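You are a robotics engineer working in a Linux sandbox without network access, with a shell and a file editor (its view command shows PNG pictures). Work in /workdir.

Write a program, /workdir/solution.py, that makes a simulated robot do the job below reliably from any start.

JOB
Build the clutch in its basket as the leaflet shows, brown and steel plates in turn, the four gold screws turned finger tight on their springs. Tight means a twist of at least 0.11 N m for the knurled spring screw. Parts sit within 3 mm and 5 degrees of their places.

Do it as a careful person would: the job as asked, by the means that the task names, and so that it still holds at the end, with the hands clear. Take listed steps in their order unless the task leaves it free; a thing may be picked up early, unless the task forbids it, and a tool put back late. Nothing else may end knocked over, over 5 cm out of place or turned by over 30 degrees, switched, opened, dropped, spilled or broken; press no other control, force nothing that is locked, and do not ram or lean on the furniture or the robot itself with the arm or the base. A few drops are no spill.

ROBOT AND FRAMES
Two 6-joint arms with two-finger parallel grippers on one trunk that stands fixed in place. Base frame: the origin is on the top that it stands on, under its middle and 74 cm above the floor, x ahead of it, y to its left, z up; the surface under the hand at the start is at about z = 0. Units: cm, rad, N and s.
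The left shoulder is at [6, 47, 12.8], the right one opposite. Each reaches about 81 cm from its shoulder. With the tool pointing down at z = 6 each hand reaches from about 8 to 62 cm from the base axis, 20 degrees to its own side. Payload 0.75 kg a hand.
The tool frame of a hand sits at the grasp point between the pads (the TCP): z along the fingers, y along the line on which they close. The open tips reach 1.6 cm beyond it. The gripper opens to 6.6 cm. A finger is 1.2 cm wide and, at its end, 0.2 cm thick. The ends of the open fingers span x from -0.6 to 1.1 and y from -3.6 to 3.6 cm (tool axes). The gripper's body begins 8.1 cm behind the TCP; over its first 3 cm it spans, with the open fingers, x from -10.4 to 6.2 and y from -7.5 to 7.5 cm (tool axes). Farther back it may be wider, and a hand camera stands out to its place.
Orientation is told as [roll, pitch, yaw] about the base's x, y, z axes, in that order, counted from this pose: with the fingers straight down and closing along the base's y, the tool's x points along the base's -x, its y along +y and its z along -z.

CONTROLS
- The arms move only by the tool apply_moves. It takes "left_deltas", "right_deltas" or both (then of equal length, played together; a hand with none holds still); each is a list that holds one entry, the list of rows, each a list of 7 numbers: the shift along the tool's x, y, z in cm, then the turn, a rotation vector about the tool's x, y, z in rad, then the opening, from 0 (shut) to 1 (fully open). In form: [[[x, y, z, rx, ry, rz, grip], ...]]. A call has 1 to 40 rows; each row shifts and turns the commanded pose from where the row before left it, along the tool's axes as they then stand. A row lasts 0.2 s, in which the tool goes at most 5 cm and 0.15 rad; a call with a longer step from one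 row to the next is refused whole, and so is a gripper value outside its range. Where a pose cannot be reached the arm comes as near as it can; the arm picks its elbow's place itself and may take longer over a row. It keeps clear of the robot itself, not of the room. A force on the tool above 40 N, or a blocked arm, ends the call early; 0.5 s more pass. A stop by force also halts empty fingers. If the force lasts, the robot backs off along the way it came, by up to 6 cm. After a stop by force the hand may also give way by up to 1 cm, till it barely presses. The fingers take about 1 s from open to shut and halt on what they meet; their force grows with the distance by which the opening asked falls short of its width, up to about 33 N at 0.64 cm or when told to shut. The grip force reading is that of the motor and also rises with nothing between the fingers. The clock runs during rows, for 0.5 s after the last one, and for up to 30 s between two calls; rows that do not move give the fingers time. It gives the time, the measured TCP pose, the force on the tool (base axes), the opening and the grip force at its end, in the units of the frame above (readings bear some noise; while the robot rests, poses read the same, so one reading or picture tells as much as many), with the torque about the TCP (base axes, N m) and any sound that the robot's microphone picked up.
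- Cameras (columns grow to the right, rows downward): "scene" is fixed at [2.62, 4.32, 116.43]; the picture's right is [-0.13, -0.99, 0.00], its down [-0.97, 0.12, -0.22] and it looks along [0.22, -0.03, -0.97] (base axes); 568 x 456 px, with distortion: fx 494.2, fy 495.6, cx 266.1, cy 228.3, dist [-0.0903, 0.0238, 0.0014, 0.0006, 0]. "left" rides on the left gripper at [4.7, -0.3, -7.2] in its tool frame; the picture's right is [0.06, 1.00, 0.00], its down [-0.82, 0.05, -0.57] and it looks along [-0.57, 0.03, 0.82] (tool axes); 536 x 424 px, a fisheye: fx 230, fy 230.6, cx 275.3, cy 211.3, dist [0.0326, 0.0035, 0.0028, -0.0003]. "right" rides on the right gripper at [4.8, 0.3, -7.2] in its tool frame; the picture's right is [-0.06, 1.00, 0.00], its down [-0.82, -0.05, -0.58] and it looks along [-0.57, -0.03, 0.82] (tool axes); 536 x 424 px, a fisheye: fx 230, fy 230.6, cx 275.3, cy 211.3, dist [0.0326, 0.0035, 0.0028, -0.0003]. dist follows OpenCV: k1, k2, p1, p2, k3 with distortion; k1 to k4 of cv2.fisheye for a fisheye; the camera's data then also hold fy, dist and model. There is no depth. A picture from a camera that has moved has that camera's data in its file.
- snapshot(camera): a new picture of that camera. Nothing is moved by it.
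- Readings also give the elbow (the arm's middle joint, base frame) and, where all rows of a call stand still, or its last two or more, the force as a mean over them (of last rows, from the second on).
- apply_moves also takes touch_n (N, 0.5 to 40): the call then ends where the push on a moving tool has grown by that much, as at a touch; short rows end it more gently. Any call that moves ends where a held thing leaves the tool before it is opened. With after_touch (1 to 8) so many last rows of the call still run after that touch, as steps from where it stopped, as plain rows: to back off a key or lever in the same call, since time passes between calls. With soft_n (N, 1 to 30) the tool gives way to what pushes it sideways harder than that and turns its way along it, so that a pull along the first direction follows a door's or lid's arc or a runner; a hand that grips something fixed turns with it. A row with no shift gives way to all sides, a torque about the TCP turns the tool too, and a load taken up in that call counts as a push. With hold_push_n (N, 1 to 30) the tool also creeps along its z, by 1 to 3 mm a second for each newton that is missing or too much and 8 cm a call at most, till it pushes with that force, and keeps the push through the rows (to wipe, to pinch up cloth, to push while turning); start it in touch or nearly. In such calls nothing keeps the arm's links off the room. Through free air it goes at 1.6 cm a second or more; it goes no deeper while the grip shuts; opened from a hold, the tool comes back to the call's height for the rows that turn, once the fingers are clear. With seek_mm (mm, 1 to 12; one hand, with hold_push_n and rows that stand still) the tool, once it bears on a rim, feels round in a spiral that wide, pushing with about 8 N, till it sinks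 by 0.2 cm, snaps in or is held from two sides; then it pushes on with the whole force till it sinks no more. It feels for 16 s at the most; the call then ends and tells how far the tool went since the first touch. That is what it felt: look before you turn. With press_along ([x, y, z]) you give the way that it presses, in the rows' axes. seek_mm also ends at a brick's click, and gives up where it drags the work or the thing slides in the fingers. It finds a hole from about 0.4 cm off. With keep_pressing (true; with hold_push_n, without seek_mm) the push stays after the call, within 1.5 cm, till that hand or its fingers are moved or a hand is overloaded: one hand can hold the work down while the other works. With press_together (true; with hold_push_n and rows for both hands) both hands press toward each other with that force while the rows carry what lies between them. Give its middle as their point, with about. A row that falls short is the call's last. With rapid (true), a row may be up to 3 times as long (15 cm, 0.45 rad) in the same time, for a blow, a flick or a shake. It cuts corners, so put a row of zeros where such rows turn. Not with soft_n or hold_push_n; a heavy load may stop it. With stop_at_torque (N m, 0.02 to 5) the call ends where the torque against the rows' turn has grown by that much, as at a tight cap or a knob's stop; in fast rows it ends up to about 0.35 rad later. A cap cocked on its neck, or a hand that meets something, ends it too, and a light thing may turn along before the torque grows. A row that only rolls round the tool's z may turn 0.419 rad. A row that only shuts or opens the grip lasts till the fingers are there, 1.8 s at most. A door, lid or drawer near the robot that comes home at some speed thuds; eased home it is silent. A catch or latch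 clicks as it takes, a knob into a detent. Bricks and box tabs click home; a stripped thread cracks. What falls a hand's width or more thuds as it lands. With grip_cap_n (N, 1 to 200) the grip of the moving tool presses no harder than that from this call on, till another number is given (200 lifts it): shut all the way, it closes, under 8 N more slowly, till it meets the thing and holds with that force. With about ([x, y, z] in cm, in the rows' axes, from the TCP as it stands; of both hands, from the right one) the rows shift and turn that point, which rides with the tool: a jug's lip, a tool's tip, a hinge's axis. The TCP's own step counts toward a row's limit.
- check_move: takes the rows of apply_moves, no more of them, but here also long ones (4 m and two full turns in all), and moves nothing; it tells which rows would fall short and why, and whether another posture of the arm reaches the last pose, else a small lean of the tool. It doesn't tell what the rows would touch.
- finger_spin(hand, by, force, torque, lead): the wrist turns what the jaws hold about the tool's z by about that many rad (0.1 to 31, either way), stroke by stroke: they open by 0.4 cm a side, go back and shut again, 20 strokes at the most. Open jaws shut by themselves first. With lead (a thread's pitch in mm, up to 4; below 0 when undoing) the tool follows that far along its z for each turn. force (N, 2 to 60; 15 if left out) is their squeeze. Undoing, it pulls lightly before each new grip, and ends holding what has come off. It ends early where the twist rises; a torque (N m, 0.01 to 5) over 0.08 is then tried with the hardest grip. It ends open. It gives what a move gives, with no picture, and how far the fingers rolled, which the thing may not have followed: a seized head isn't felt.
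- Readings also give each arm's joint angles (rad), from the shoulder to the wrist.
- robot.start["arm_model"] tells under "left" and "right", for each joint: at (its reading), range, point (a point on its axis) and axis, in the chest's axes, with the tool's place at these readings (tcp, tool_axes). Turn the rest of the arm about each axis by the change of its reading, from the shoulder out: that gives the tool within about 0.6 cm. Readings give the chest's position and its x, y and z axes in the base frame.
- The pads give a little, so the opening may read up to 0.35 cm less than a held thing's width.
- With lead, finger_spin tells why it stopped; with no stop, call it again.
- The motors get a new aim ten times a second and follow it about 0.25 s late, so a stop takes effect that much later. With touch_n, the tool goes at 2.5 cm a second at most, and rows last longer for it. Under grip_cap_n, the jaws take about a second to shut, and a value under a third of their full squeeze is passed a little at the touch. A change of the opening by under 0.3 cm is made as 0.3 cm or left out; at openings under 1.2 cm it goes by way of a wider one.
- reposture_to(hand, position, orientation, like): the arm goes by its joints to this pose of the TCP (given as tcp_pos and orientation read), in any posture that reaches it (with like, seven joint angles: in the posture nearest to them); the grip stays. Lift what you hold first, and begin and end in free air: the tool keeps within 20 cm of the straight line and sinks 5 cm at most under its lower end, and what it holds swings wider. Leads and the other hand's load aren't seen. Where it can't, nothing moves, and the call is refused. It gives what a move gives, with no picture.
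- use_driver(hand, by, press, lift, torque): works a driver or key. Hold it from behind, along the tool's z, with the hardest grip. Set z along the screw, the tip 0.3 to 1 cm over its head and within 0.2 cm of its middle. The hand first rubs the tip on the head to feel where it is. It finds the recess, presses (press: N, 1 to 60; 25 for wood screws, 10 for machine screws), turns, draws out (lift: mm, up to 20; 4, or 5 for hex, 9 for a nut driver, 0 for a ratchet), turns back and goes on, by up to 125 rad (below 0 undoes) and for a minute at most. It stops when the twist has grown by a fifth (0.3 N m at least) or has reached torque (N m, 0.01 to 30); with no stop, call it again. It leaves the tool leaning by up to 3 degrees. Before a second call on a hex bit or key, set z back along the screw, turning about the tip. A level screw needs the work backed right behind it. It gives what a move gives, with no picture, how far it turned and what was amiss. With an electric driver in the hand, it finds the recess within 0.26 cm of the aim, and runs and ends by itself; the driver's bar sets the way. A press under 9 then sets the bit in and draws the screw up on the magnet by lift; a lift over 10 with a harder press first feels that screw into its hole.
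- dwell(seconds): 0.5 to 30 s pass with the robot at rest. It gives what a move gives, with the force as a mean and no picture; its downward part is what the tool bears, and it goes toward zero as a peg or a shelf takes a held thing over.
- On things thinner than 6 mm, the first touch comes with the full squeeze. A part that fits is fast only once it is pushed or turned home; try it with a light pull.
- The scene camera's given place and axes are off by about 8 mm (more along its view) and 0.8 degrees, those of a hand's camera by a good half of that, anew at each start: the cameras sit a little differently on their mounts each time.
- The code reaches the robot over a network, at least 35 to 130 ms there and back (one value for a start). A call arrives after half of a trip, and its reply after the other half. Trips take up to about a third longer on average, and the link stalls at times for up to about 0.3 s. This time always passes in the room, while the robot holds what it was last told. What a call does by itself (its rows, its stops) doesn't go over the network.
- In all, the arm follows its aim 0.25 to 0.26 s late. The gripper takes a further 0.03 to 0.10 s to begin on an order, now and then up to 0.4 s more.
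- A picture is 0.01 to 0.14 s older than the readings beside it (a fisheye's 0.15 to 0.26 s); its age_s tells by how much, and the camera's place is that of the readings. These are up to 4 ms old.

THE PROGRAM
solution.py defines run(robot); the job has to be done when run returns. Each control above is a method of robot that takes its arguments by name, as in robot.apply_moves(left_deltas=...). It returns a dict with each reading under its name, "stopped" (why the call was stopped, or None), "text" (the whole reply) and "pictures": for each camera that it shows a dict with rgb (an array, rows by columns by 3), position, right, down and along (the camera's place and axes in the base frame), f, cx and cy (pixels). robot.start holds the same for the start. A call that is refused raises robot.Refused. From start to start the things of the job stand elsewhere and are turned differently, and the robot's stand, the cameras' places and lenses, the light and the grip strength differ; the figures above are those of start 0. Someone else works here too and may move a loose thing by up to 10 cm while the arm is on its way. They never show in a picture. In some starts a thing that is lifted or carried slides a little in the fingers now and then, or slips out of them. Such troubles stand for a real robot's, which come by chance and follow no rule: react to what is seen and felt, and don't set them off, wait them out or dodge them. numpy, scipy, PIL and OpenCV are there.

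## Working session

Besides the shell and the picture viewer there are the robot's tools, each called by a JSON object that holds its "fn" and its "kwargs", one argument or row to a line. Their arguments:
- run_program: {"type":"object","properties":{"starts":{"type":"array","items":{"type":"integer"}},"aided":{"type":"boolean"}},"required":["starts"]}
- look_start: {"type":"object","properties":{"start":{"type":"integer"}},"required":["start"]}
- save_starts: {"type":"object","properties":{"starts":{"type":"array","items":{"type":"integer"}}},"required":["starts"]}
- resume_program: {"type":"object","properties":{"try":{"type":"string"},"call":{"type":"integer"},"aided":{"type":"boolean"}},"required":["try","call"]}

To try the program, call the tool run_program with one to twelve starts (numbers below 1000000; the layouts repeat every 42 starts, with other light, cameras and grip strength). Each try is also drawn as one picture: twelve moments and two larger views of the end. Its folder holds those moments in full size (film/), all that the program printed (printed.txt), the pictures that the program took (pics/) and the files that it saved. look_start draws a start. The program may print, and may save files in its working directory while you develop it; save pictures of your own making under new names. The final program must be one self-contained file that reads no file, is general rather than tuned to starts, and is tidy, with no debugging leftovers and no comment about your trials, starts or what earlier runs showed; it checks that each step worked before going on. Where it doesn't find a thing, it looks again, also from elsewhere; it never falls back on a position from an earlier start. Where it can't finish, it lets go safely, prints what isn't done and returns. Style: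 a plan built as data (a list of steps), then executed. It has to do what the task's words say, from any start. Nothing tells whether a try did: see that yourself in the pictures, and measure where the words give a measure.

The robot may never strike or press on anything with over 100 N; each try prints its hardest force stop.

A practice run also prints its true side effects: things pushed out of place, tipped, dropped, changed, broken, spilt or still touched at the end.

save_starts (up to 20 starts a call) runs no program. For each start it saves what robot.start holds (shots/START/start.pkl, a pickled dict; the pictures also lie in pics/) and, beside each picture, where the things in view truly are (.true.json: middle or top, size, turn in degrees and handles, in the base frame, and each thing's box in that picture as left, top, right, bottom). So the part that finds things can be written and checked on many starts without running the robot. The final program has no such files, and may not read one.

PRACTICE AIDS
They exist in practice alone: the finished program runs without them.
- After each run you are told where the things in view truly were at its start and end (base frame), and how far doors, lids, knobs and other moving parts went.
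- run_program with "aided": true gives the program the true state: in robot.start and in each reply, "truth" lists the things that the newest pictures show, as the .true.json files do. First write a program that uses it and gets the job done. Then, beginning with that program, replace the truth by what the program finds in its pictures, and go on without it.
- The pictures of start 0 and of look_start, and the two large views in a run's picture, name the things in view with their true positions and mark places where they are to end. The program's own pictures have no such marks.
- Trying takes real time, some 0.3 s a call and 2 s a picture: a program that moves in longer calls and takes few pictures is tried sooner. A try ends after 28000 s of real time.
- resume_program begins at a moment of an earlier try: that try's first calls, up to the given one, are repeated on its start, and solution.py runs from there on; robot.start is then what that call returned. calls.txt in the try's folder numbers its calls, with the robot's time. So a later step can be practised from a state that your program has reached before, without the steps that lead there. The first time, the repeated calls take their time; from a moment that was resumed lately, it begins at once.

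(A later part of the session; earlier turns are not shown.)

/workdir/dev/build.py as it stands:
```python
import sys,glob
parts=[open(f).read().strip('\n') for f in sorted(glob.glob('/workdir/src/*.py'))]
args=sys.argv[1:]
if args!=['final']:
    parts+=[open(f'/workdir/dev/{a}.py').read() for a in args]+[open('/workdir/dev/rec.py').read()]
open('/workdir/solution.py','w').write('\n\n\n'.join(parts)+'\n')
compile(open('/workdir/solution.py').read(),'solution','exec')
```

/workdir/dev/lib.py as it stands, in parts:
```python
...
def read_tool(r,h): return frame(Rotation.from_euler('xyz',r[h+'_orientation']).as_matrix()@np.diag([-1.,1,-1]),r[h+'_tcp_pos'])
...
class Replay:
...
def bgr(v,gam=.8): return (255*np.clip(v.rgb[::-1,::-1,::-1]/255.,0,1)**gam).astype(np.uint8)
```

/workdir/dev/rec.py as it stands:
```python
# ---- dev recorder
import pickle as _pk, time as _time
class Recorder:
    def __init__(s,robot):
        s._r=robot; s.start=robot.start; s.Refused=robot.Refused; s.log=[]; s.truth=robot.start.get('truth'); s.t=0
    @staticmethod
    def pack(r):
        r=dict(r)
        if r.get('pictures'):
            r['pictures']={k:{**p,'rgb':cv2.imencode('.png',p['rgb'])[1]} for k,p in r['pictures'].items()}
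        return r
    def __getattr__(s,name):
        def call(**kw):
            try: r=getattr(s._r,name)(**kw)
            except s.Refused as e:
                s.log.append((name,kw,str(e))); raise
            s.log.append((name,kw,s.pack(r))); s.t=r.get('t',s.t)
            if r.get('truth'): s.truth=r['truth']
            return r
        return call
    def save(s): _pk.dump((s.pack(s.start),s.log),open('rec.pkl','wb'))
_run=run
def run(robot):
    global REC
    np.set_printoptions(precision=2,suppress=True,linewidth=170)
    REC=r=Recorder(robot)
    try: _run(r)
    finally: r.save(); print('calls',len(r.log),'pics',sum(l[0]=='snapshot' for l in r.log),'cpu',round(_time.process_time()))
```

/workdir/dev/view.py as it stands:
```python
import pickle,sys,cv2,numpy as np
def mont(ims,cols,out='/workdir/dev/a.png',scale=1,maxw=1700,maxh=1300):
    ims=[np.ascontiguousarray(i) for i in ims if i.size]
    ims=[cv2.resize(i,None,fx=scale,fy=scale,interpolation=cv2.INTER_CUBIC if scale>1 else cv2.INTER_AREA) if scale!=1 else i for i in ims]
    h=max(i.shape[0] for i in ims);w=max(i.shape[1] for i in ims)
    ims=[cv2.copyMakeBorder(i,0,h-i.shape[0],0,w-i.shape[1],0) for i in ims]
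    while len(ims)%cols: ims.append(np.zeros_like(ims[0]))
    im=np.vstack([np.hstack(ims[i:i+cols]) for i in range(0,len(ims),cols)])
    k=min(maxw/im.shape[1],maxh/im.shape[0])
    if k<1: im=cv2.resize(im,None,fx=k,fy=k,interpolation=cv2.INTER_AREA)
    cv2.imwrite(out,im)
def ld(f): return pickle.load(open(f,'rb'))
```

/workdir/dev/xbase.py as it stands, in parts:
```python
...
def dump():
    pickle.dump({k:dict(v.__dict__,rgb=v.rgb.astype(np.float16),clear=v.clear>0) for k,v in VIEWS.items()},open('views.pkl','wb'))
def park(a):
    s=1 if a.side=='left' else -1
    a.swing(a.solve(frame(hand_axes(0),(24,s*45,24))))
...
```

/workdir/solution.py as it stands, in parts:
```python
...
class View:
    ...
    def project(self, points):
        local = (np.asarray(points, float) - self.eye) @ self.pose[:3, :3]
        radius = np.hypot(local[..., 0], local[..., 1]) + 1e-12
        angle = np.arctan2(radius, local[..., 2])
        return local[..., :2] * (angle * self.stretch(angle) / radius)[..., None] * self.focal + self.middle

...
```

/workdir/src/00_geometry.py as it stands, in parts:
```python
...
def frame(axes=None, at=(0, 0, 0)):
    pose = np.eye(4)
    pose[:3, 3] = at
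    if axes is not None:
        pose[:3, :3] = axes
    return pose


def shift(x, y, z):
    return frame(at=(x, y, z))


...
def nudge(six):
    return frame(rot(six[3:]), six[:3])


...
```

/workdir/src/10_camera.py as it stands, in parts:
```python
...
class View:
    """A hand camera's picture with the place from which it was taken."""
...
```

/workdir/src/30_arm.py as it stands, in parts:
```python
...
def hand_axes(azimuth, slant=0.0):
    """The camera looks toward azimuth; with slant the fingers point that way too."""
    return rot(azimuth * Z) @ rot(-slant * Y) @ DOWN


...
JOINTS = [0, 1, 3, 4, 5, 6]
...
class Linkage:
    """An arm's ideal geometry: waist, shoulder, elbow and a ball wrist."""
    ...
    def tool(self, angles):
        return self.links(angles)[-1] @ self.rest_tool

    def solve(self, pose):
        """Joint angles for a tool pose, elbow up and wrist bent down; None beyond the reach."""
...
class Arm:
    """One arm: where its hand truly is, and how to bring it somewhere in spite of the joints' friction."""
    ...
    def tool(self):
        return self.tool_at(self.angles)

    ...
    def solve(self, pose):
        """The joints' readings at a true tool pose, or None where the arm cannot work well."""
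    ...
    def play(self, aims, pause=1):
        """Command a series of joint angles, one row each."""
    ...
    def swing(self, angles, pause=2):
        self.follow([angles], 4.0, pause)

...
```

{"fn": "run_program", "kwargs": {
  "starts": [0],
  "aided": true
}}

```text
start 0: the program ran to its end; ended at 374 s after 245 calls; force stops 0; side effects: none; picture: runs/008_start0/film.png
truly, at the start (base frame, cm): brown friction plate middle [28.5, 19.0, 1.5], turned -90.0 degrees; steel clutch plate middle [28.5, -19.0, 1.4], turned -90.0 degrees; brown friction plate middle [28.5, 35.0, 1.5], turned -90.0 degrees; steel clutch plate middle [28.5, -35.0, 1.4], turned -90.0 degrees; brown friction plate middle [44.5, 19.0, 1.5], turned -90.0 degrees; clutch lifter middle [48.3, -44.7, 1.7], turned -32.0 degrees; pressure plate middle [49.6, 39.3, 1.3], turned -138.0 degrees; green clutch spring middle [38.8, -31.9, 1.2], turned 77.0 degrees; green clutch spring middle [49.1, -0.3, 1.2], turned -78.0 degrees; green clutch spring middle [19.7, 3.3, 1.2], turned -141.0 degrees; green clutch spring middle [37.9, -20.7, 1.2], turned 1.0 degrees; knurled spring screw middle [44.5, 6.7, 1.2], turned 86.0 degrees; knurled spring screw middle [19.4, -16.8, 1.2], turned 103.0 degrees; knurled spring screw middle [27.2, -42.6, 1.2], turned 59.0 degrees; knurled spring screw middle [27.2, -9.6, 1.2], turned 61.0 degrees; leaflet middle [63.9, -9.9, 13.3], turned -88.0 degrees
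truly, at the end (base frame, cm): brown friction plate middle [28.5, 19.0, 1.5], turned -90.0 degrees; steel clutch plate middle [28.5, -19.0, 1.4], turned -90.0 degrees; brown friction plate middle [28.5, 35.0, 1.5], turned -90.0 degrees; steel clutch plate middle [25.9, -35.5, 1.4], turned -81.0 degrees; brown friction plate middle [44.5, 19.0, 1.5], turned -90.0 degrees; clutch lifter middle [48.3, -44.7, 1.7], turned -32.0 degrees; pressure plate middle [49.6, 39.3, 1.3], turned -138.0 degrees; green clutch spring middle [35.0, -30.7, 1.2], turned 74.0 degrees; green clutch spring middle [49.1, -0.3, 1.2], turned -78.0 degrees; green clutch spring middle [19.7, 3.3, 1.2], turned -141.0 degrees; green clutch spring middle [37.9, -20.7, 1.2], turned 1.0 degrees; knurled spring screw middle [44.5, 6.7, 1.2], turned 86.0 degrees; knurled spring screw middle [19.4, -16.8, 1.2], turned 103.0 degrees; knurled spring screw middle [27.2, -42.6, 1.2], turned 59.0 degrees; knurled spring screw middle [27.2, -9.6, 1.2], turned 61.0 degrees; leaflet middle [63.9, -9.9, 13.3], turned -88.0 degrees
.08 -0.15 -0.  ] 0.92 0.62 land [ -1.99  13.89 -19.89  -6.65   8.36   5.12]
right errors [ 0.44 -0.37 -0.4  -0.79 -0.09  2.65] [-1.04 -0.2  -0.09] [-0.32  0.26  0.03] [ 0.02  0.03 -0.03] [-0.06 -0.09  0.01]
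clutch [32.   -0.22  0.  ] -0.027270465235678217
{'brownplate': [array([27.51, 18.78,  1.5 ]), array([27.51, 34.78,  1.5 ]), array([43.51, 18.77,  1.5 ])], 'steelplate': [array([ 27.49, -19.22,   1.4 ]), array([ 27.48, -35.22,   1.4 ])], 'clutchlifter': [array([ 47.28, -44.93,   1.7 ])], 'pressureplate': [array([48.62, 39.07,  1.3 ])], 'greenspring': [array([ 37.78, -32.13,   1.2 ]), array([48.1 , -0.53,  1.2 ]), array([18.7 ,  3.08,  1.2 ]), array([ 36.89, -20.93,   1.2 ])], 'knurledscrew': [array([43.5 ,  6.47,  1.2 ]), array([ 18.39, -17.02,   1.2 ]), array([ 26.18, -42.82,   1.2 ]), array([26.19, -9.82,  1.2 ])], 'leafletleaflet': [array([ 62.89, -10.14,  13.3 ])]}
no lifter 2
no steel 1
fine [np.float64(0.27), np.float64(0.22), np.float64(0.05), np.float64(0.06)] fine [np.float64(0.11), np.float64(0.21), np.float64(0.05), np.float64(0.16)] fine [np.float64(0.32), np.float64(0.1), np.float64(0.15), np.float64(0.23)] fine [np.float64(0.2), np.float64(0.12), np.float64(0.17), np.float64(0.15)] fine [np.float64(0.18), np.float64(0.12), np.float64(0.15), np.float64(0.13)] fine [np.float64(0.39), np.float64(0.09), np.float64(0.06), np.float64(0.06)] fine [np.float64(0.15), np.float64(0.17), np.float64(0.25), np.float64(0.1)] fine [np.float64(0.23), np.float64(0.07), np.float64(0.16), np.float64(0.2)] fine [np.float64(0.16), np.float64(0.15), np.float64(0.29), np.float64(0.2)] fine [np.float64(0.23), np.float64(0.21), np.float64(0.21), np.float64(0.21)] fine [np.float64(0.17), np.float64(0.27), np.float64(0.24), np.float64(0.13)] fine [np.float64(0.08), np.float64(0.13), np.float64(0.13), np.float64(0.07)] fine [np.float64(0.28), np.float64(0.19), np.float64(0.07), np.float64(0.08)] fine [np.float64(0.47), np.float64(0.24), np.float64(0.23), np.float64(0.09)] 
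sag [ 2.03 -3.22 -8.41  0.25  5.24  3.23]
repost [0. 5. 5. 0. 0. 0.] 265.4 t: 265.4
left_tcp_pos: [24.61, 45.09, 23.94]
left_orientation: [-0.014, -0.049, -0.016]
left_force: [-0.3, 0.0, -1.2]
left_torque: [-0.03, 0.0, -0.01]
left_grip_width: 6.6
left_gripper_force: 0.0
left_joint angles: [0.091, -0.604, 0.0, 2.075, 0.01, 1.623, 0.077]
left_elbow: [-6.12, 48.11, 40.89]
rig
[ 4.68 10.63  5.74  0.85  3.61  4.25] [  1.5  -24.5   -2.75   1.    -2.25   1.  ]
no press 1
no brown 1
calls 245 pics 49 cpu 5
```

```bash
cd /workdir && head -30 runs/008_start0/printed.txt | cut -c1-200; cd dev; cat >> lib.py <<'E'
def load_views(d):
    out={}
    for k,x in ld(sorted(glob.glob(f'/workdir/runs/{d}*'))[0]+'/views.pkl').items():
        v=View.__new__(View);v.__dict__.update(x);v.rgb=v.rgb.astype(np.float32);v.clear=v.clear.astype(np.float32);out[k]=v
    return out
E
cat > t.py <<'E'
from lib import *
V=load_views('008');print(list(V))
mont([bgr(V[k],.6) for k in V if k.startswith('hand') or k.startswith('leaf')],4)
r=Replay('008');A=Arm(r,'right')
i0=[i for i,l in enumerate(r.log) if l[0]=='reposture_to'][0]
last=None
for n,k,x in r.log[i0-30:i0]:
    q=np.array(x['right_joint angles'])[JOINTS];T=A.linkage.tool(q)
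    if last is not None:
        rows=np.array(k['right_deltas'][0]);U=T.copy()
        for w in rows: U=U@nudge(w[:6])
        print(len(rows),'du',((A.linkage.solve(U)-A.linkage.solve(T))*1e3).round(1),'dq',((q-last)*1e3).round(1))
    last=q
E
python t.py
```

```text
left friction [3.4  9.35 2.55 1.91 0.85 3.83] sag [ 1.   -4.    2.   -0.25 -1.    1.5 ]
right friction [2.98 9.56 5.53 3.4  0.64 1.28] sag [ 0.5  -3.25  0.5   0.    0.25  0.5 ]
left pred [ 1.06 -1.06  0.37] [-1.55 -1.44 -3.6 ] 0.95 0.02 land [ 3.42  0.89  5.85 -4.85  3.7   5.18]
left bad 0.4753246753246753 385
left bad 0.5392156862745098 408
left pred [ 0.07 -0.12 -0.17] [-0.78 -0.79  0.5 ] 0.82 0.26 land [  0.03   8.69 -13.15  -4.32   1.56  15.23]
left pred [ 0.05 -0.01  0.04] [-0.17 -0.2  -0.04] 0.92 0.23 land [ 5.76  2.78  6.7  -4.64 -0.6  -2.36]
left pred [ 0.07  0.08 -0.02] [0.19 0.05 0.26] 0.95 0.56 land [ -9.01 -12.26  -4.01   5.51  -0.7   -6.51]
left pred [-0.06  0.17  0.17] [ 0.57 -0.1   1.51] 0.7 0.98 land [ 7.17 -2.11  2.81 -9.49  1.89 10.46]
left pred [-0.04  0.02 -0.05] [-0.01  0.09 -0.11] 0.95 0.91 land [-0.16  1.25  5.44  0.6   0.61 -8.3 ]
left pred [-0.    0.05 -0.05] [-0.04  0.05 -0.05] 0.95 0.88 land [ -2.62  13.04 -15.23   4.77   2.48  -6.08]
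left errors [0.   0.09 0.28 0.78 1.97 1.22] [-0.   -0.    0.17] [ 0.19 -0.26 -0.  ] [-0.01 -0.    0.01] [ 0.01 -0.31 -0.01]
right pred [ 0.88 -0.18 -0.24] [-0.67  0.4   2.23] 0.93 0.03 land [ 11.16  13.51  -0.05 -22.75   5.02   9.32]
right pred [ 0.16 -0.08  0.14] [ 0.21 -0.16 -0.54] 0.76 0.34 land [-2.15 -5.07 -5.61  4.58  4.52 -0.85]
right bad 0.4758269720101781 393
right pred [-0.06  0.25  0.06] [ 0.49  0.03 -0.2 ] 0.8 0.38 land [-3.81  3.69 -8.11 -4.81 -0.18  6.97]
right pred [ 0.12 -0.06  0.02] [-0.03 -0.35 -0.01] 0.9 0.44 land [ 3.27  5.63  6.09 -6.45 -0.83 -0.45]
right pred [-0.02 -0.06  0.01] [0.16 0.04 0.09] 0.91 0.5 land [ -3.01  -7.51   4.4    3.61  -4.45 -10.05]
right bad 0.48186528497409326 386
right pred [0.02 0.03 0.12] [ 0.09 -0.07  0.03] 0.93 0.6 land [  1.39  -6.73   7.55  13.59  -5.22 -17.73]
right pred [0.06 0.03 0.06] [-0.08 -0.15 -0.  ] 0.92 0.62 land [ -1.99  13.89 -19.89  -6.65   8.36   5.12]
right errors [ 0.44 -0.37 -0.4  -0.79 -0.09  2.65] [-1.04 -0.2  -0.09] [-0.32  0.26  0.03] [ 0.02  0.03 -0.03] [-0.06 -0.09  0.01]
clutch [32.   -0.22  0.  ] -0.027270465235678217
{'brownplate': [array([27.51, 18.78,  1.5 ]), array([27.51, 34.78,  1.5 ]), array([43.51, 18.77,  1.5 ])], 'steelplate': [array([ 27.49, -19.22,   1.4 ]), array([ 27.48, -35.22,   1.4 ])], 'clutchlift
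no lifter 2
no steel 1
fine [np.float64(0.27), np.float64(0.22), np.float64(0.05), np.float64(0.06)] fine [np.float64(0.11), np.float64(0.21), np.float64(0.05), np.float64(0.16)] fine [np.float64(0.32), np.float64(0.1), np.
sag [ 2.03 -3.22 -8.41  0.25  5.24  3.23]
repost [0. 5. 5. 0. 0. 0.] 265.4 t: 265.4
left_tcp_pos: [24.61, 45.09, 23.94]
['screw0', 'screw1', 'screw2', 'screw3', 'lifter0', 'lifter1', 'lifter3', 'spring0', 'spring1', 'spring2', 'rack0', 'rack1', 'rack2', 'steel0', 'steel2', 'steel3', 'press0', 'press2', 'press3', 'brown0', 'brown2', 'leaf0', 'leaf1', 'hand00', 'hand01', 'hand10', 'hand11', 'hand20', 'hand21', 'hand30', 'hand31']
3 du [ -8.5   9.6 -18.2  -8.    3.6  -2.2] dq [ 0.  0. -9. -7.  7.  4.]
3 du [-14.9 -50.8  74.   12.7 -24.1 -17.6] dq [-14. -40.  66.  12. -30.  -7.]
2 du [  2.6  -3.6   3.7 -12.8   4.4  -9.6] dq [  0.  -3.   2. -10.   4. -14.]
3 du [-0.   8.9  1.7 10.8 -1.5  6.9] dq [ 0. -2.  3.  2.  5.  3.]
2 du [ -0.    9.6 -12.5   1.9  -5.7   1.3] dq [ 0.  0. -5.  5. -4.  0.]
3 du [ -9.6  26.5 -11.2  -9.9 -12.3  -7.4] dq [ -8.  19.  -3.  -4. -19.  -8.]
3 du [ 7.   6.9 -6.9  7.9  7.4  5.4] dq [  0.  13. -13.   6.   9.   7.]
3 du [  1.3 -25.1  16.8 -11.8  -3.8  -6.5] dq [  0.  -2.   7. -11.  -4.  -2.]
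3 du [ 1.  -4.  -6.5 12.7  2.4 -2.1] dq [ 1. -2.  0.  9.  6.  0.]
3 du [ 17.4 -35.8  34.8  -9.8  -1.4  17.8] dq [ 18. -38.  28.  -4.  -6.   9.]
3 du [-7.1 10.2  3.7  4.2  5.2  5.7] dq [ 0. -2. 11. -1.  4.  3.]
2 du [ -1.2   9.6 -18.9   3.4  -0.4   2.6] dq [ 0.  0. -9.  3. -2.  0.]
3 du [-1.3  2.7 12.5 -7.9  2.   2.6] dq [-2.  0.  0. -3.  7.  5.]
3 du [ 18.7 -33.9  37.4   8.3 -24.8  10.2] dq [ 12. -11.  35.   5. -26.  14.]
2 du [ 1.2 -4.6  4.1 -9.9  3.1 -6.5] dq [  0.  -7.   5. -12.   2.   0.]
3 du [ 1.2 21.5 -6.5 15.8 -0.7 -4.1] dq [ 2.  0.  4. 17. -2. -1.]
2 du [ -3.    2.4  -5.5 -15.    1.8  -3.1] dq [ 0.  0. -4. -9.  5. -7.]
2 du [-19.2  36.3 -66.3   4.3  28.2 -12.2] dq [-17.  35. -61.   0.  26. -18.]
3 du [  2.5 -10.2  -1.4  -0.1  -0.3   7.8] dq [ 0.  0. -2. -1. -5.  4.]
2 du [-0.   0.   5.5  3.4  5.2  1.2] dq [0. 0. 0. 1. 0. 3.]
2 du [ 0.  -0.   0.  -2.5  5.2 -4.3] dq [ 0.  0.  0. -1.  9.  0.]
3 du [ 14.8 -34.3  23.    3.3   3.5  12.6] dq [  8. -15.   9.   5.   8.   9.]
2 du [  2.9 -11.3  11.1  -9.9  -6.8  -0.6] dq [  2. -14.  14.  -7.  -3.   0.]
3 du [ -2.1  22.  -14.3  10.7  -2.3  -0. ] dq [ 0.  0.  2.  3. -7.  0.]
2 du [ 0.   2.7 -4.9 -2.5  5.7 -0. ] dq [ 0.  0. -2.  0.  0.  0.]
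2 du [-22.3  20.7 -19.6   3.3   3.  -20.5] dq [-12.  15. -19.   2.  10. -16.]
3 du [-6.7  5.   6.3 -6.9 -8.9 -2.8] dq [-9. 11. -2.  0. -3. -7.]
4 du [  8.5 -25.1   5.6  -1.2  -4.6   6.8] dq [  0.  -4.   0.  -2. -10.   0.]
2 du [ 2.4 -1.9  2.7  6.8  6.7  4.2] dq [ 2. -5.  9.  6. -2.  4.]
```

View /workdir/dev/a.png

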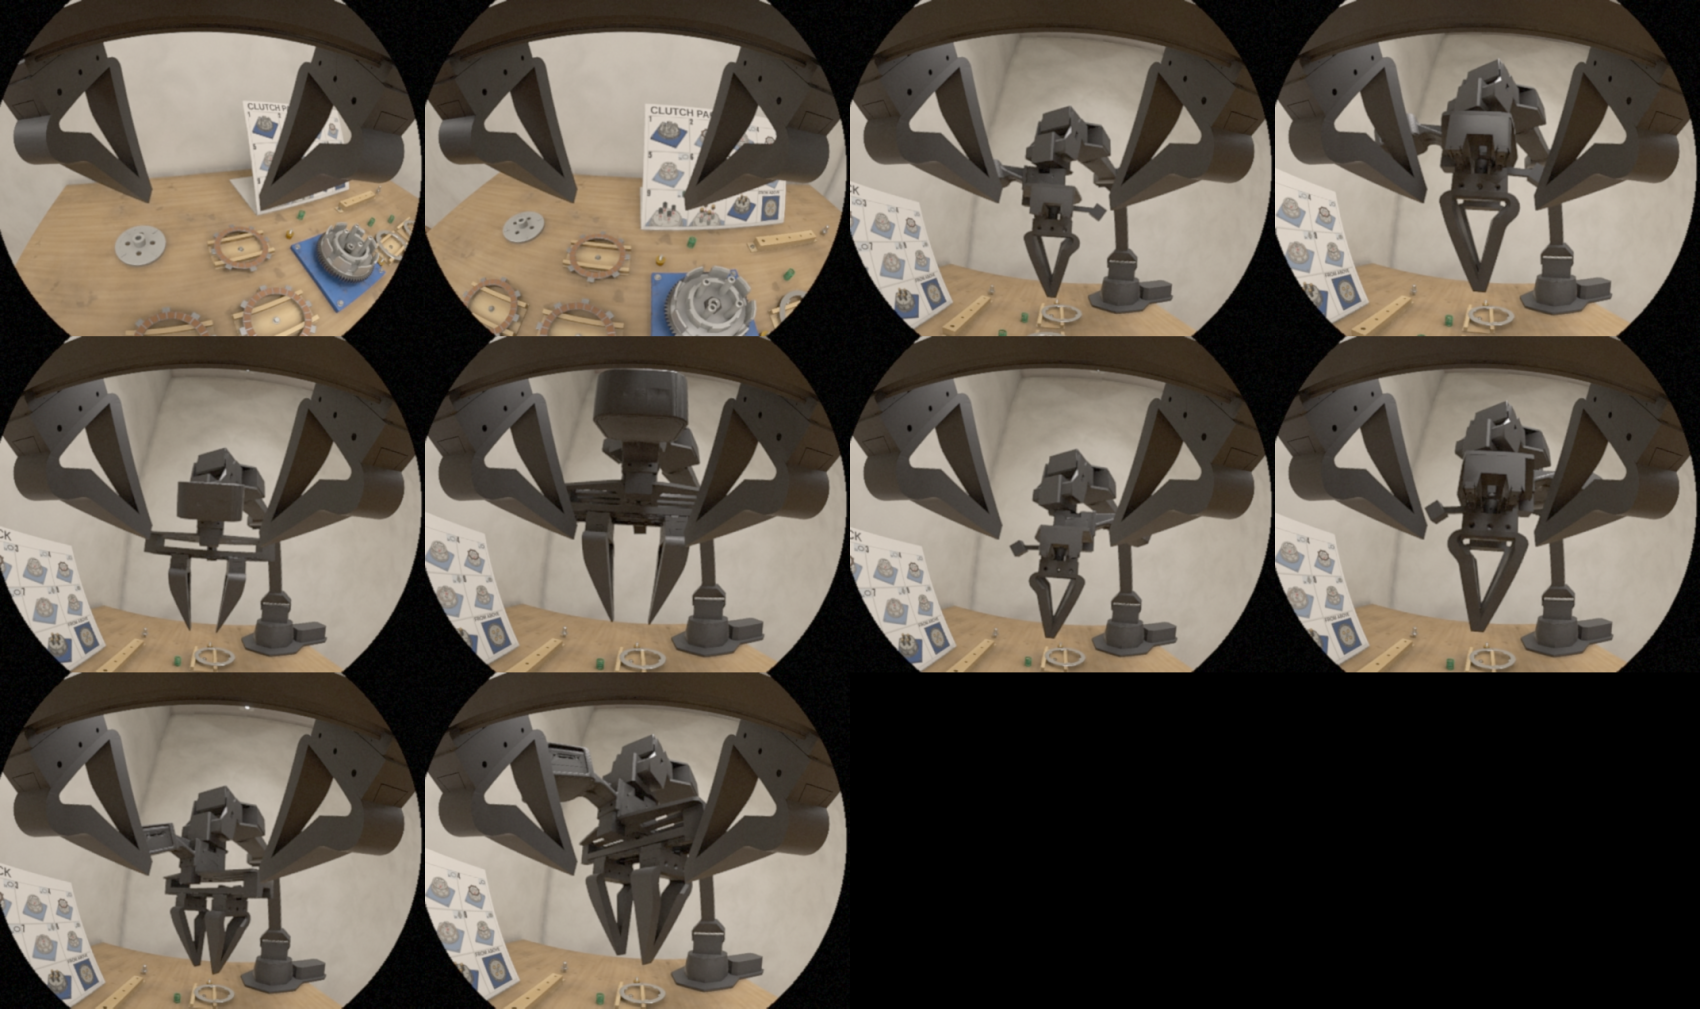

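```bash
cd /workdir && cat > dev/x2.py <<'E'
def run(robot):
    a=Arm(robot,'right');park(Arm(robot,'left'));out=[]
    q0=a.solve(frame(hand_axes(np.pi/2),(30,-5,14)));a.swing(q0)
    def rec(tag): out.append((tag,a.aim.copy(),{k:v for k,v in a.reply.items() if k.startswith('right') or k=='t'}))
    u=a.aim.copy()
    for j in (0,1,2,4):
        for s in [1]*14+[-1]*20+[1]*6:
            u=u.copy();u[j]+=s*(.002 if j in(1,2) else .0015);a.play([u],0);rec(f'ramp{j}')
    for k in range(5): a.play([u],3);rec('still')
    rng=np.random.default_rng(0);back=np.array([.02,-.05,.0,.02,.04,.02]);back[2]=-.04
    for k in range(16):
        g=q0+(rng.normal(0,.003,6) if k>3 else 0)
        a.play([g+back*s for s in (.5,1,1,.6,.3,.12,.04,0)],1);rec('appr')
    for k in range(16):
        g=q0+(rng.normal(0,.003,6) if k>3 else 0)
        a.play([g+back*s for s in (1,1,0)],1);rec('fast')
    pickle.dump((out,robot.start['arm_model']),open('out.pkl','wb'))
E
python dev/build.py xbase x2
```

```text
(no output)
```

{"fn": "run_program", "kwargs": {
  "starts": [0],
  "aided": true
}}

```text
start 0: the program ran to its end; ended at 199 s after 199 calls; force stops 0; side effects: none; picture: runs/009_start0/film.png
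truly, at the start (base frame, cm): brown friction plate middle [28.5, 19.0, 1.5], turned -90.0 degrees; steel clutch plate middle [28.5, -19.0, 1.4], turned -90.0 degrees; brown friction plate middle [28.5, 35.0, 1.5], turned -90.0 degrees; steel clutch plate middle [28.5, -35.0, 1.4], turned -90.0 degrees; brown friction plate middle [44.5, 19.0, 1.5], turned -90.0 degrees; clutch lifter middle [48.3, -44.7, 1.7], turned -32.0 degrees; pressure plate middle [49.6, 39.3, 1.3], turned -138.0 degrees; green clutch spring middle [38.8, -31.9, 1.2], turned 77.0 degrees; green clutch spring middle [49.1, -0.3, 1.2], turned -78.0 degrees; green clutch spring middle [19.7, 3.3, 1.2], turned -141.0 degrees; green clutch spring middle [37.9, -20.7, 1.2], turned 1.0 degrees; knurled spring screw middle [44.5, 6.7, 1.2], turned 86.0 degrees; knurled spring screw middle [19.4, -16.8, 1.2], turned 103.0 degrees; knurled spring screw middle [27.2, -42.6, 1.2], turned 59.0 degrees; knurled spring screw middle [27.2, -9.6, 1.2], turned 61.0 degrees; leaflet middle [63.9, -9.9, 13.3], turned -88.0 degrees
truly, at the end (base frame, cm): brown friction plate middle [28.5, 19.0, 1.5], turned -90.0 degrees; steel clutch plate middle [28.5, -19.0, 1.4], turned -90.0 degrees; brown friction plate middle [28.5, 35.0, 1.5], turned -90.0 degrees; steel clutch plate middle [28.5, -35.0, 1.4], turned -90.0 degrees; brown friction plate middle [44.5, 19.0, 1.5], turned -90.0 degrees; clutch lifter middle [48.3, -44.7, 1.7], turned -32.0 degrees; pressure plate middle [49.6, 39.3, 1.3], turned -138.0 degrees; green clutch spring middle [38.8, -31.9, 1.2], turned 77.0 degrees; green clutch spring middle [49.1, -0.3, 1.2], turned -78.0 degrees; green clutch spring middle [19.7, 3.3, 1.2], turned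 -141.0 degrees; green clutch spring middle [37.9, -20.7, 1.2], turned 1.0 degrees; knurled spring screw middle [44.5, 6.7, 1.2], turned 86.0 degrees; knurled spring screw middle [19.4, -16.8, 1.2], turned 103.0 degrees; knurled spring screw middle [27.2, -9.6, 1.2], turned 61.0 degrees; leaflet middle [63.9, -9.9, 13.3], turned -88.0 degrees
calls 199 pics 0 cpu 1
```

```bash
cd /workdir/dev && python -c "import matplotlib; print(matplotlib.__version__)"; cat > t.py <<'E'
from lib import *
out,am=ld(glob.glob('/workdir/runs/009*')[0]+'/out.pkl');K=Linkage(am['right'],shift(0,0,12.8))
u0=out[0][1]
for tag in dict.fromkeys(o[0] for o in out):
    U=np.array([o[1] for o in out if o[0]==tag]);Q=np.array([K.solve(read_tool(o[2],'right')) for o in out if o[0]==tag]);J=np.array([o[2]['right_joint angles'] for o in out if o[0]==tag])[:,JOINTS]
    print(tag,'ik-vs-read',(Q-J).std(0)*1e3)
    if tag.startswith('ramp'):
        j=int(tag[-1]);print(' u',((U[:,j]-u0[j])*1e3).round(0).astype(int).tolist());print(' q',((J[:,j]-u0[j])*1e3).round(0).astype(int).tolist());print(' others ptp',np.ptp(J,axis=0)*1e3)
    else: print(((U-J)*1e3).round(0).astype(int).T)
E
python t.py
```

```text
ramp0 ik-vs-read [0.569 0.589 1.149 0.859 1.113 0.93 ]
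 u [0, 2, 3, 5, 6, 8, 9, 11, 12, 14, 15, 17, 18, 20, 18, 17, 15, 14, 12, 11, 9, 8, 6, 5, 3, 2, 0, -2, -3, -5, -6, -8, -9, -11, -9, -8, -6, -5, -3, -2]
 q [-5, -4, -4, -2, -2, 0, 0, 5, 7, 10, 10, 10, 12, 14, 14, 14, 14, 14, 14, 14, 14, 14, 12, 10, 9, 9, 5, 5, 3, 3, 2, -4, -4, -5, -5, -5, -5, -5, -5, -5]
 others ptp [19. 10.  4.  1. 10. 12.]
ramp1 ik-vs-read [0.522 0.78  1.191 0.669 1.069 0.575]
 u [2, 4, 6, 8, 10, 12, 14, 16, 18, 20, 22, 24, 26, 28, 26, 24, 22, 20, 18, 16, 14, 12, 10, 8, 6, 4, 2, 0, -2, -4, -6, -8, -10, -12, -10, -8, -6, -4, -2, 0]
 q [3, 3, 3, 3, 5, 7, 7, 9, 9, 12, 14, 21, 23, 23, 23, 23, 23, 24, 24, 24, 23, 23, 23, 23, 23, 23, 23, 21, 17, 17, 16, 16, 14, 12, 12, 12, 10, 10, 10, 10]
 others ptp [ 1. 21.  5.  3. 16.  4.]
ramp2 ik-vs-read [0.664 0.72  0.993 0.636 1.161 0.701]
 u [2, 4, 6, 8, 10, 12, 14, 16, 18, 20, 22, 24, 26, 28, 26, 24, 22, 20, 18, 16, 14, 12, 10, 8, 6, 4, 2, 0, -2, -4, -6, -8, -10, -12, -10, -8, -6, -4, -2, 0]
 q [-3, 0, 0, 0, 0, 0, 0, 2, 2, 7, 9, 13, 18, 18, 18, 18, 18, 18, 18, 13, 11, 11, 11, 2, 0, 0, 0, 0, -3, -3, -3, -7, -12, -12, -12, -12, -12, -7, -7, -7]
 others ptp [ 2.  3. 30.  3. 12.  2.]
ramp4 ik-vs-read [0.554 0.918 1.274 0.748 1.028 0.514]
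 u [2, 3, 5, 6, 8, 9, 11, 12, 14, 15, 17, 18, 20, 21, 20, 18, 17, 15, 14, 12, 11, 9, 8, 6, 5, 3, 2, 0, -2, -3, -5, -6, -8, -9, -8, -6, -5, -3, -2, 0]
 q [5, 5, 5, 5, 5, 10, 10, 10, 10, 10, 15, 17, 17, 17, 17, 19, 19, 22, 22, 17, 17, 19, 10, 10, 10, 10, 12, 12, 12, 0, 0, 0, 0, 0, 0, 0, 0, 0, 0, 5]
 others ptp [ 2.  2.  6.  3. 22.  0.]
still ik-vs-read [0.071 0.075 0.122 0.98  0.047 0.071]
[[-1 -1 -1 -1 -1]
 [-7 -7 -7 -7 -7]
 [ 7  7  7  7  7]
 [ 3  3  3  5  5]
 [-5 -5 -5 -5 -5]
 [-4 -4 -4 -4 -4]]
appr ik-vs-read [0.449 0.848 1.399 0.855 1.198 0.914]
[[ -7  -6  -7  -7  -6 -10  -4  -5  -7  -5  -8  -9  -6  -8  -6  -7]
 [  7   4   9   4   5   7  12  12   9  10  10   6  10   8  10   8]
 [  7   9  -2  14   4   8   1  -2   2   2   0  10   8   7   4   7]
 [  3   5   2   3   2   3  -1   2   4   1   4   4   3   4   1   2]
 [ -2  -5   7  -5  -3  -3   6   5   2  -1   4  -4  -2  -1   3   1]
 [ -7  -9  -5  -7  -6  -7  -4  -6  -8  -6  -9 -10  -7  -9  -3  -7]]
fast ik-vs-read [0.588 0.774 1.363 0.749 1.305 1.01 ]
[[ -7  -4  -4  -2  -6  -6  -4  -8  -7  -3  -9  -9  -5  -7  -6  -5]
 [  6  11   7  13  11   6  15   6   0   9  12  11   8  16  17  10]
 [ 10   2  14   0  -1  11  -5   8  15   3   1   3   8  -8  -5  -1]
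 [  0   2   3   2   1   3   2   2   0   3   3   5   0   6   5   4]
 [ -4   0  -7   0   8  -5  10   1  -3   0   3  -2  -4   2   7   5]
 [-12  -7  -7  -5  -9  -8  -5 -13  -6  -1 -11  -6  -7  -8  -8  -3]]Traceback (most recent call last):
  File "<string>", line 1, in <module>
    import matplotlib; print(matplotlib.__version__)
    ^^^^^^^^^^^^^^^^^
ModuleNotFoundError: No module named 'matplotlib'
```

```bash
cd /workdir/dev && cat > t.py <<'E'
from lib import *
out,am=ld(glob.glob('/workdir/runs/009*')[0]+'/out.pkl');K=Linkage(am['right'],shift(0,0,12.8))
u0=out[0][1]
def I(x): return ' '.join(f'{int(round(v)):3d}' for v in x)
for tag in ['ramp0','ramp1','ramp4','appr']:
    U=np.array([o[1] for o in out if o[0]==tag]);Q=np.array([K.solve(read_tool(o[2],'right')) for o in out if o[0]==tag]);J=np.array([o[2]['right_joint angles'] for o in out if o[0]==tag])[:,JOINTS]
    print(tag)
    for j in range(6):
        print(f'Q{j}',I((Q[:,j]-u0[j])*1e3))
        if tag=='ramp4' : print(f'J{j}',I((J[:,j]-u0[j])*1e3))
    E=np.array([read_tool(o[2],'right')[:3,3]-K.tool(o[1])[:3,3] for o in out if o[0]==tag])
    for j in range(3): print('e'+'xyz'[j],I(E[:,j]*100))
    F=np.array([o[2]['right_force'] for o in out if o[0]==tag])
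    if tag!='appr':
      for j in range(3): print('F'+'xyz'[j],I(F[:,j]))
E
python t.py
```

```text
ramp0
Q0  -6  -4  -4  -2  -2   0   0   6   7  10  10  11  11  14  14  14  14  14  14  15  14  14  12  11   8   8   6   5   4   2   2  -3  -3  -5  -5  -5  -5  -6  -6  -6
Q1  -6  -6  -6  -4  -4  -4  -4  -1  -1   1   2   2   2   2   2   2   2   2   2   1   1   1   3   3   4   4   3   3   4   4   3   3   3   3   3   3   3   4   4   4
Q2  -7  -6  -5  -7  -6  -5  -4  -6  -6  -5  -6  -6  -6  -6  -5  -6  -5  -5  -5  -3  -3  -3  -6  -6  -8  -7  -6  -6  -7  -6  -4  -5  -6  -6  -5  -4  -4  -5  -5  -5
Q3  -3   0  -1  -1  -1  -1  -1  -5  -5  -4  -4  -4  -4  -4  -4  -4  -4  -4  -4  -3  -3  -3  -3  -3  -4  -4  -4  -2  -3  -4  -4  -4  -4  -3  -3  -3  -4  -2  -2  -2
Q4  -3   0   0   1   1   0  -1   8   8   9   3   3   3   3   3   3   3   2   2   5   5   5   6   2   0   0   0   1   3   2   2   2   2   5   5   5   1   3   3   2
Q5   9  -1  -1  -1  -1  -1  -1  -2  -1   2   2   2   1   1   1   2   2   0  -1   1   1   1   1   0   2   2   0  -1   0   1   0   1   1   0   0   0   2   0   0   1
ex  40  30  35  36  41  39  44  27  30  19  30  35  38  34  26  20  13   6   0 -12 -18 -24 -19 -15  -7 -12 -11 -17 -18 -17 -22 -10 -15 -15  -8  -2   7  14  20  25
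ey   3   0  -5  -5  -9  -8 -11 -18 -19 -15  -7 -10 -12  -9  -6  -1   2   6   9   4   8  11  13  21  24  27  21  24  23  23  20  16  21  12   8   3   5   1  -3  -6
ez  51  48  45  39  38  35  33  23  22   9   8   8   7   7   7   6   6   5   5   4   4   4   5   6   4   3   4   3   2   0  -1   2   1   0   0   0  -1  -2  -2  -3
Fx   1   0  -1  -1  -2  -2   0  -4  -4  -5   2   3  -2  -1   0   0  -2  -1  -1  -5  -4  -4  -2  -2   2   3   1   0  -1   0  -2   0   1  -2   0   1   2   2   2   2
Fy   0   1  -2  -4  -4  -4  -3  -8  -7 -10   1   0  -5  -4  -1  -1  -3   0  -1  -9  -6  -4  -2   0   6   6   4   3   1   1  -2   0   3  -3   0   2   5   4   2   3
Fz   4   2   2   1   2   1   1  -1   0  -2   2   2  -1  -1   1   0   0   1   1  -3  -1   0   0   1   3   3   2   1   1   0   0   0   1  -1   0   1   1   2   1   1
ramp1
Q0  -5  -5  -5  -5  -4  -4  -5  -5  -5  -5  -4  -4  -4  -4  -4  -4  -4  -4  -4  -4  -4  -3  -4  -3  -3  -3  -3  -3  -4  -4  -3  -3  -3  -3  -3  -3  -3  -3  -3  -3
Q1   3   3   4   4   5   7   8   8   9  13  14  22  24  24  24  24  25  24  25  24  25  24  23  23  23  23  23  22  18  18  15  15  15  12  11  13  12  11  11  11
Q2  -2  -1  -2  -2   1   2   0   0   2  -1   1  -1  -3  -2  -2  -3  -4  -4  -5  -4  -4  -4  -3  -3  -3  -3  -4  -3  -4  -3  -3  -3  -4  -3  -4  -6  -5  -5  -5  -5
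Q3  -4  -4  -3  -4  -3  -2  -1  -1  -3  -4  -4  -2  -3  -2  -2  -2  -2  -1  -2  -1  -2  -3  -2  -3  -3  -3  -3  -4  -2  -2  -3  -3  -3  -2  -3  -4  -3  -3  -2  -3
Q4  -2  -3   1  -3   0   1  -1  -1  -2   1  -4   5   6   3   3   7   8   7   8   4  -2   1   8   7  -1   0   3   5   3   4   3   4   9   9   8   7   5   0  -2   2
Q5   1   1   1   2   4   2   0   0   0   1   2   1   2   1   1   1   1   1   2   1   2   1   2   3   2   2   2   3   1   1   2   2   2   2   3   3   2   2   2   2
ex  26  25  22  25  16  11  18  17  20  20  20  12  12  15  15  11  12  12  11  15  20  16   8   8  15  15  13  11  14  13  12  11   7   6   7  12  13  18  19  15
ey  -4  -4  -9  -2 -11 -13  -7  -7 -12 -10  -4 -15 -13  -9  -9 -14 -13 -11 -11  -5   4  -1 -14 -13   0   0  -3  -8  -5  -6  -6  -7 -12 -15 -12  -5  -3   6   8   2
ez  -1   5  15  24  21  20  30  39  40  36  39  15  19  28  17  10   0  -9 -18 -27 -40 -49 -56 -63 -73 -82 -88 -97 -87 -94 -95 -101 -107 -104 -92 -82 -71 -58 -49 -39
Fx   4  -1  -1   2  -3  -4  -1  -1  -1  -2  -1  -5  -3  -2  -4  -7  -4  -2  -4   2   4   2  -2   0   5   6   4   3   5   4   3   2   2   2   3   5   3   6   5   3
Fy   6  -2  -4   2  -6  -7  -1  -2  -3  -5  -3 -11  -6  -5  -6 -11  -7  -4  -7   3   5   3  -4  -2   8  10   7   4   9   5   8   4   2   2   4   8   5  11   8   4
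Fz   3   0   1   2   0  -1   3   2   1   1   1  -2   0   0  -2  -2  -1   0  -2   1   1   0  -4  -3   0   0  -3  -3  -1  -3  -2  -3  -4  -5  -3   0  -2   1   0   0
ramp4
Q0  -1  -2  -2  -2  -2  -1  -1  -1  -1  -1  -1  -2  -2  -2  -1  -1  -1  -1  -1  -1  -1  -1  -2  -2  -2  -2  -2  -2  -2  -2  -2  -2  -2  -2  -2  -2  -1  -1  -1   0
J0  -2  -2  -2  -2  -2  -2  -2  -2  -2  -2  -2  -2  -2  -2  -2  -2  -2  -2  -2  -2  -2  -2  -2  -2  -2  -2  -2  -2  -2  -2  -2  -2  -2  -2  -2  -2  -2   0   0   0
Q1   8   8   8   8   7   6   6   6   6   5   7   7   7   7   8   6   6   7   7   7   6   7   6   6   6   6   7   7   6   8   8   8   8   8   8   8   8   8   8   7
J1   7   7   7   7   7   7   7   7   7   7   7   7   7   7   7   7   7   5   5   7   5   5   5   5   5   5   7   7   7   7   7   7   7   7   7   7   7   7   7   7
Q2  -7  -7  -6  -6  -4  -3  -2  -2  -2  -1  -2  -3  -2  -2  -4  -1  -1  -2  -2  -4  -3  -4  -3  -3  -3  -5  -6  -7  -5  -8  -8  -8  -8  -9  -9  -9  -9  -9  -9  -7
J2  -7  -7  -7  -5  -5  -5  -5  -3  -3  -3  -1  -1  -1  -1  -1  -1  -1  -1  -1  -3  -3  -3  -3  -3  -3  -5  -5  -7  -7  -7  -7  -7  -7  -7  -7  -7  -7  -7  -7  -7
Q3  -5  -4  -4  -4  -4  -5  -5  -5  -5  -5  -5  -4  -4  -4  -4  -5  -5  -4  -4  -3  -2  -3  -2  -2  -2  -2  -2  -2  -2  -3  -3  -3  -3  -3  -3  -3  -3  -3  -3  -4
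J3  -5  -5  -5  -5  -5  -5  -5  -5  -5  -5  -5  -5  -5  -5  -5  -5  -5  -5  -5  -2  -2  -2  -3  -3  -3  -3  -3  -3  -3  -3  -3  -3  -3  -3  -3  -3  -3  -3  -3  -3
Q4   5   6   6   5   4   9   9   8   8   8  16  17  17  17  19  18  19  22  23  19  17  19   8   8   9  11  12  12  10   0   0   0   0   1   1   1   1   0   0   5
J4   5   5   5   5   5  10  10  10  10  10  15  17  17  17  17  19  19  22  22  17  17  19  10  10  10  10  12  12  12   0   0   0   0   0   0   0   0   0   0   5
Q5   5   4   4   4   4   5   5   5   5   5   5   4   4   4   4   5   5   4   4   5   4   5   3   3   3   3   3   3   3   4   4   4   4   4   4   4   4   4   4   5
J5   4   4   4   4   4   4   4   4   4   4   4   4   4   4   4   4   4   4   4   4   4   4   4   4   4   4   4   4   4   4   4   4   4   4   4   4   4   4   4   4
ex  12  12  14  14  15  11  11  13  14  16  10  12  12  14  12   7   5   2   0   0  -1  -3   6   5   5   3   2   1   0  12  11   9   8   6   8   9  10  11  13   6
ey   3   5   7   9  11   2   5   7   9  11   2   4   6   8   5  -3  -6 -11 -14  -4  -6 -10   2  -1  -3  -5  -7  -8 -10   9   6   3   1  -1   2   4   7  10  12   5
ez -18 -19 -19 -20 -23 -22 -23 -23 -23 -23 -26 -26 -26 -26 -26 -27 -26 -25 -24 -22 -21 -19 -22 -22 -21 -14 -13 -12 -11 -13 -14 -13 -13 -13 -13 -12 -12 -13 -13 -11
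Fx   1   5   4   4   5   2   2   1   1   4   2   4   4   3   4  -1   0  -4  -4  -1  -2  -3   0   0  -2  -5  -5  -5  -4   3   3  -2  -1  -2  -2  -1   2   2   5   1
Fy   2   9   8   8   9   3   4   4   4   6   3   6   6   6   6  -2  -1  -7  -7  -2  -2  -5   0   1  -4 -10  -9  -8  -8   5   4  -5  -5  -4  -2  -2   4   3   8  -1
Fz   0   3   3   2   2   1   0   0   0   1  -1   2   1   0   1  -1  -2  -3  -3  -1  -1  -3   0   0  -2  -3  -3  -3  -3   2   1  -2  -2  -2   0  -1   1   1   1   0
appr
Q0   3   3   3   4   2   8  -7   2   5  -1   2   9   7   0   0   7
Q1 -18 -14 -17 -14 -15 -14 -22 -18 -19 -21 -22 -14 -16 -18 -24 -14
Q2 -16 -19 -12 -23 -11 -22 -14 -10 -14 -13  -5 -21 -18 -16  -8 -16
Q3  -2  -5  -3  -3  -3  -6  -3   2  -6   1   1  -5  -5  -1  -2  -8
Q4   3   8  -1   7   4   5  -4  -3  -2   5  -5  12   6   0   2   2
Q5  11  13   9  10  13   9   6  12  11  10  17  19  13  10   7  12
ex -23 -16 -21 -20 -21 -25 -14 -17 -19 -24 -28 -25 -17 -23 -20 -15
ey  27  21  26  34  13  30  19  15  22  14  19  32  27  30  24  30
ez  58  48  39  57  31  61  57  50  52  55  49  65  74  64  61  60
```

```bash
cd /workdir/dev
cat > t.py <<'E'
from lib import *
V=load_views('008')
def crop(v,c,r,sc):
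    uv=v.project(np.array(c,float));d=np.linalg.norm(v.eye-c);h=int(230*r/d);x,y=uv.astype(int)
    im=(255*np.clip(v.rgb[max(0,y-h):y+h,max(0,x-h):x+h][::-1,::-1,::-1]/255.,0,1)**.7).astype(np.uint8)
    return cv2.resize(im,(sc,sc),interpolation=cv2.INTER_CUBIC)
ims=[crop(V[f'screw{k}'],(26.18,-42.82,1.2),2,420) for k in range(4)]+[crop(V[f'lifter{k}'],(47.28,-44.93,1.7),2.5,420) for k in (0,1,3)]+[crop(V['spring1'],(34,-30.9,1.2),2.2,420)]+[crop(V['spring2'],(34,-30.9,1.2),2.2,420)]+[crop(V[f'press{k}'],(48.62,39.07,1.),6.5,420) for k in (0,2,3)]
mont(ims,4)
E
python t.py
```

```text
(no output)
```

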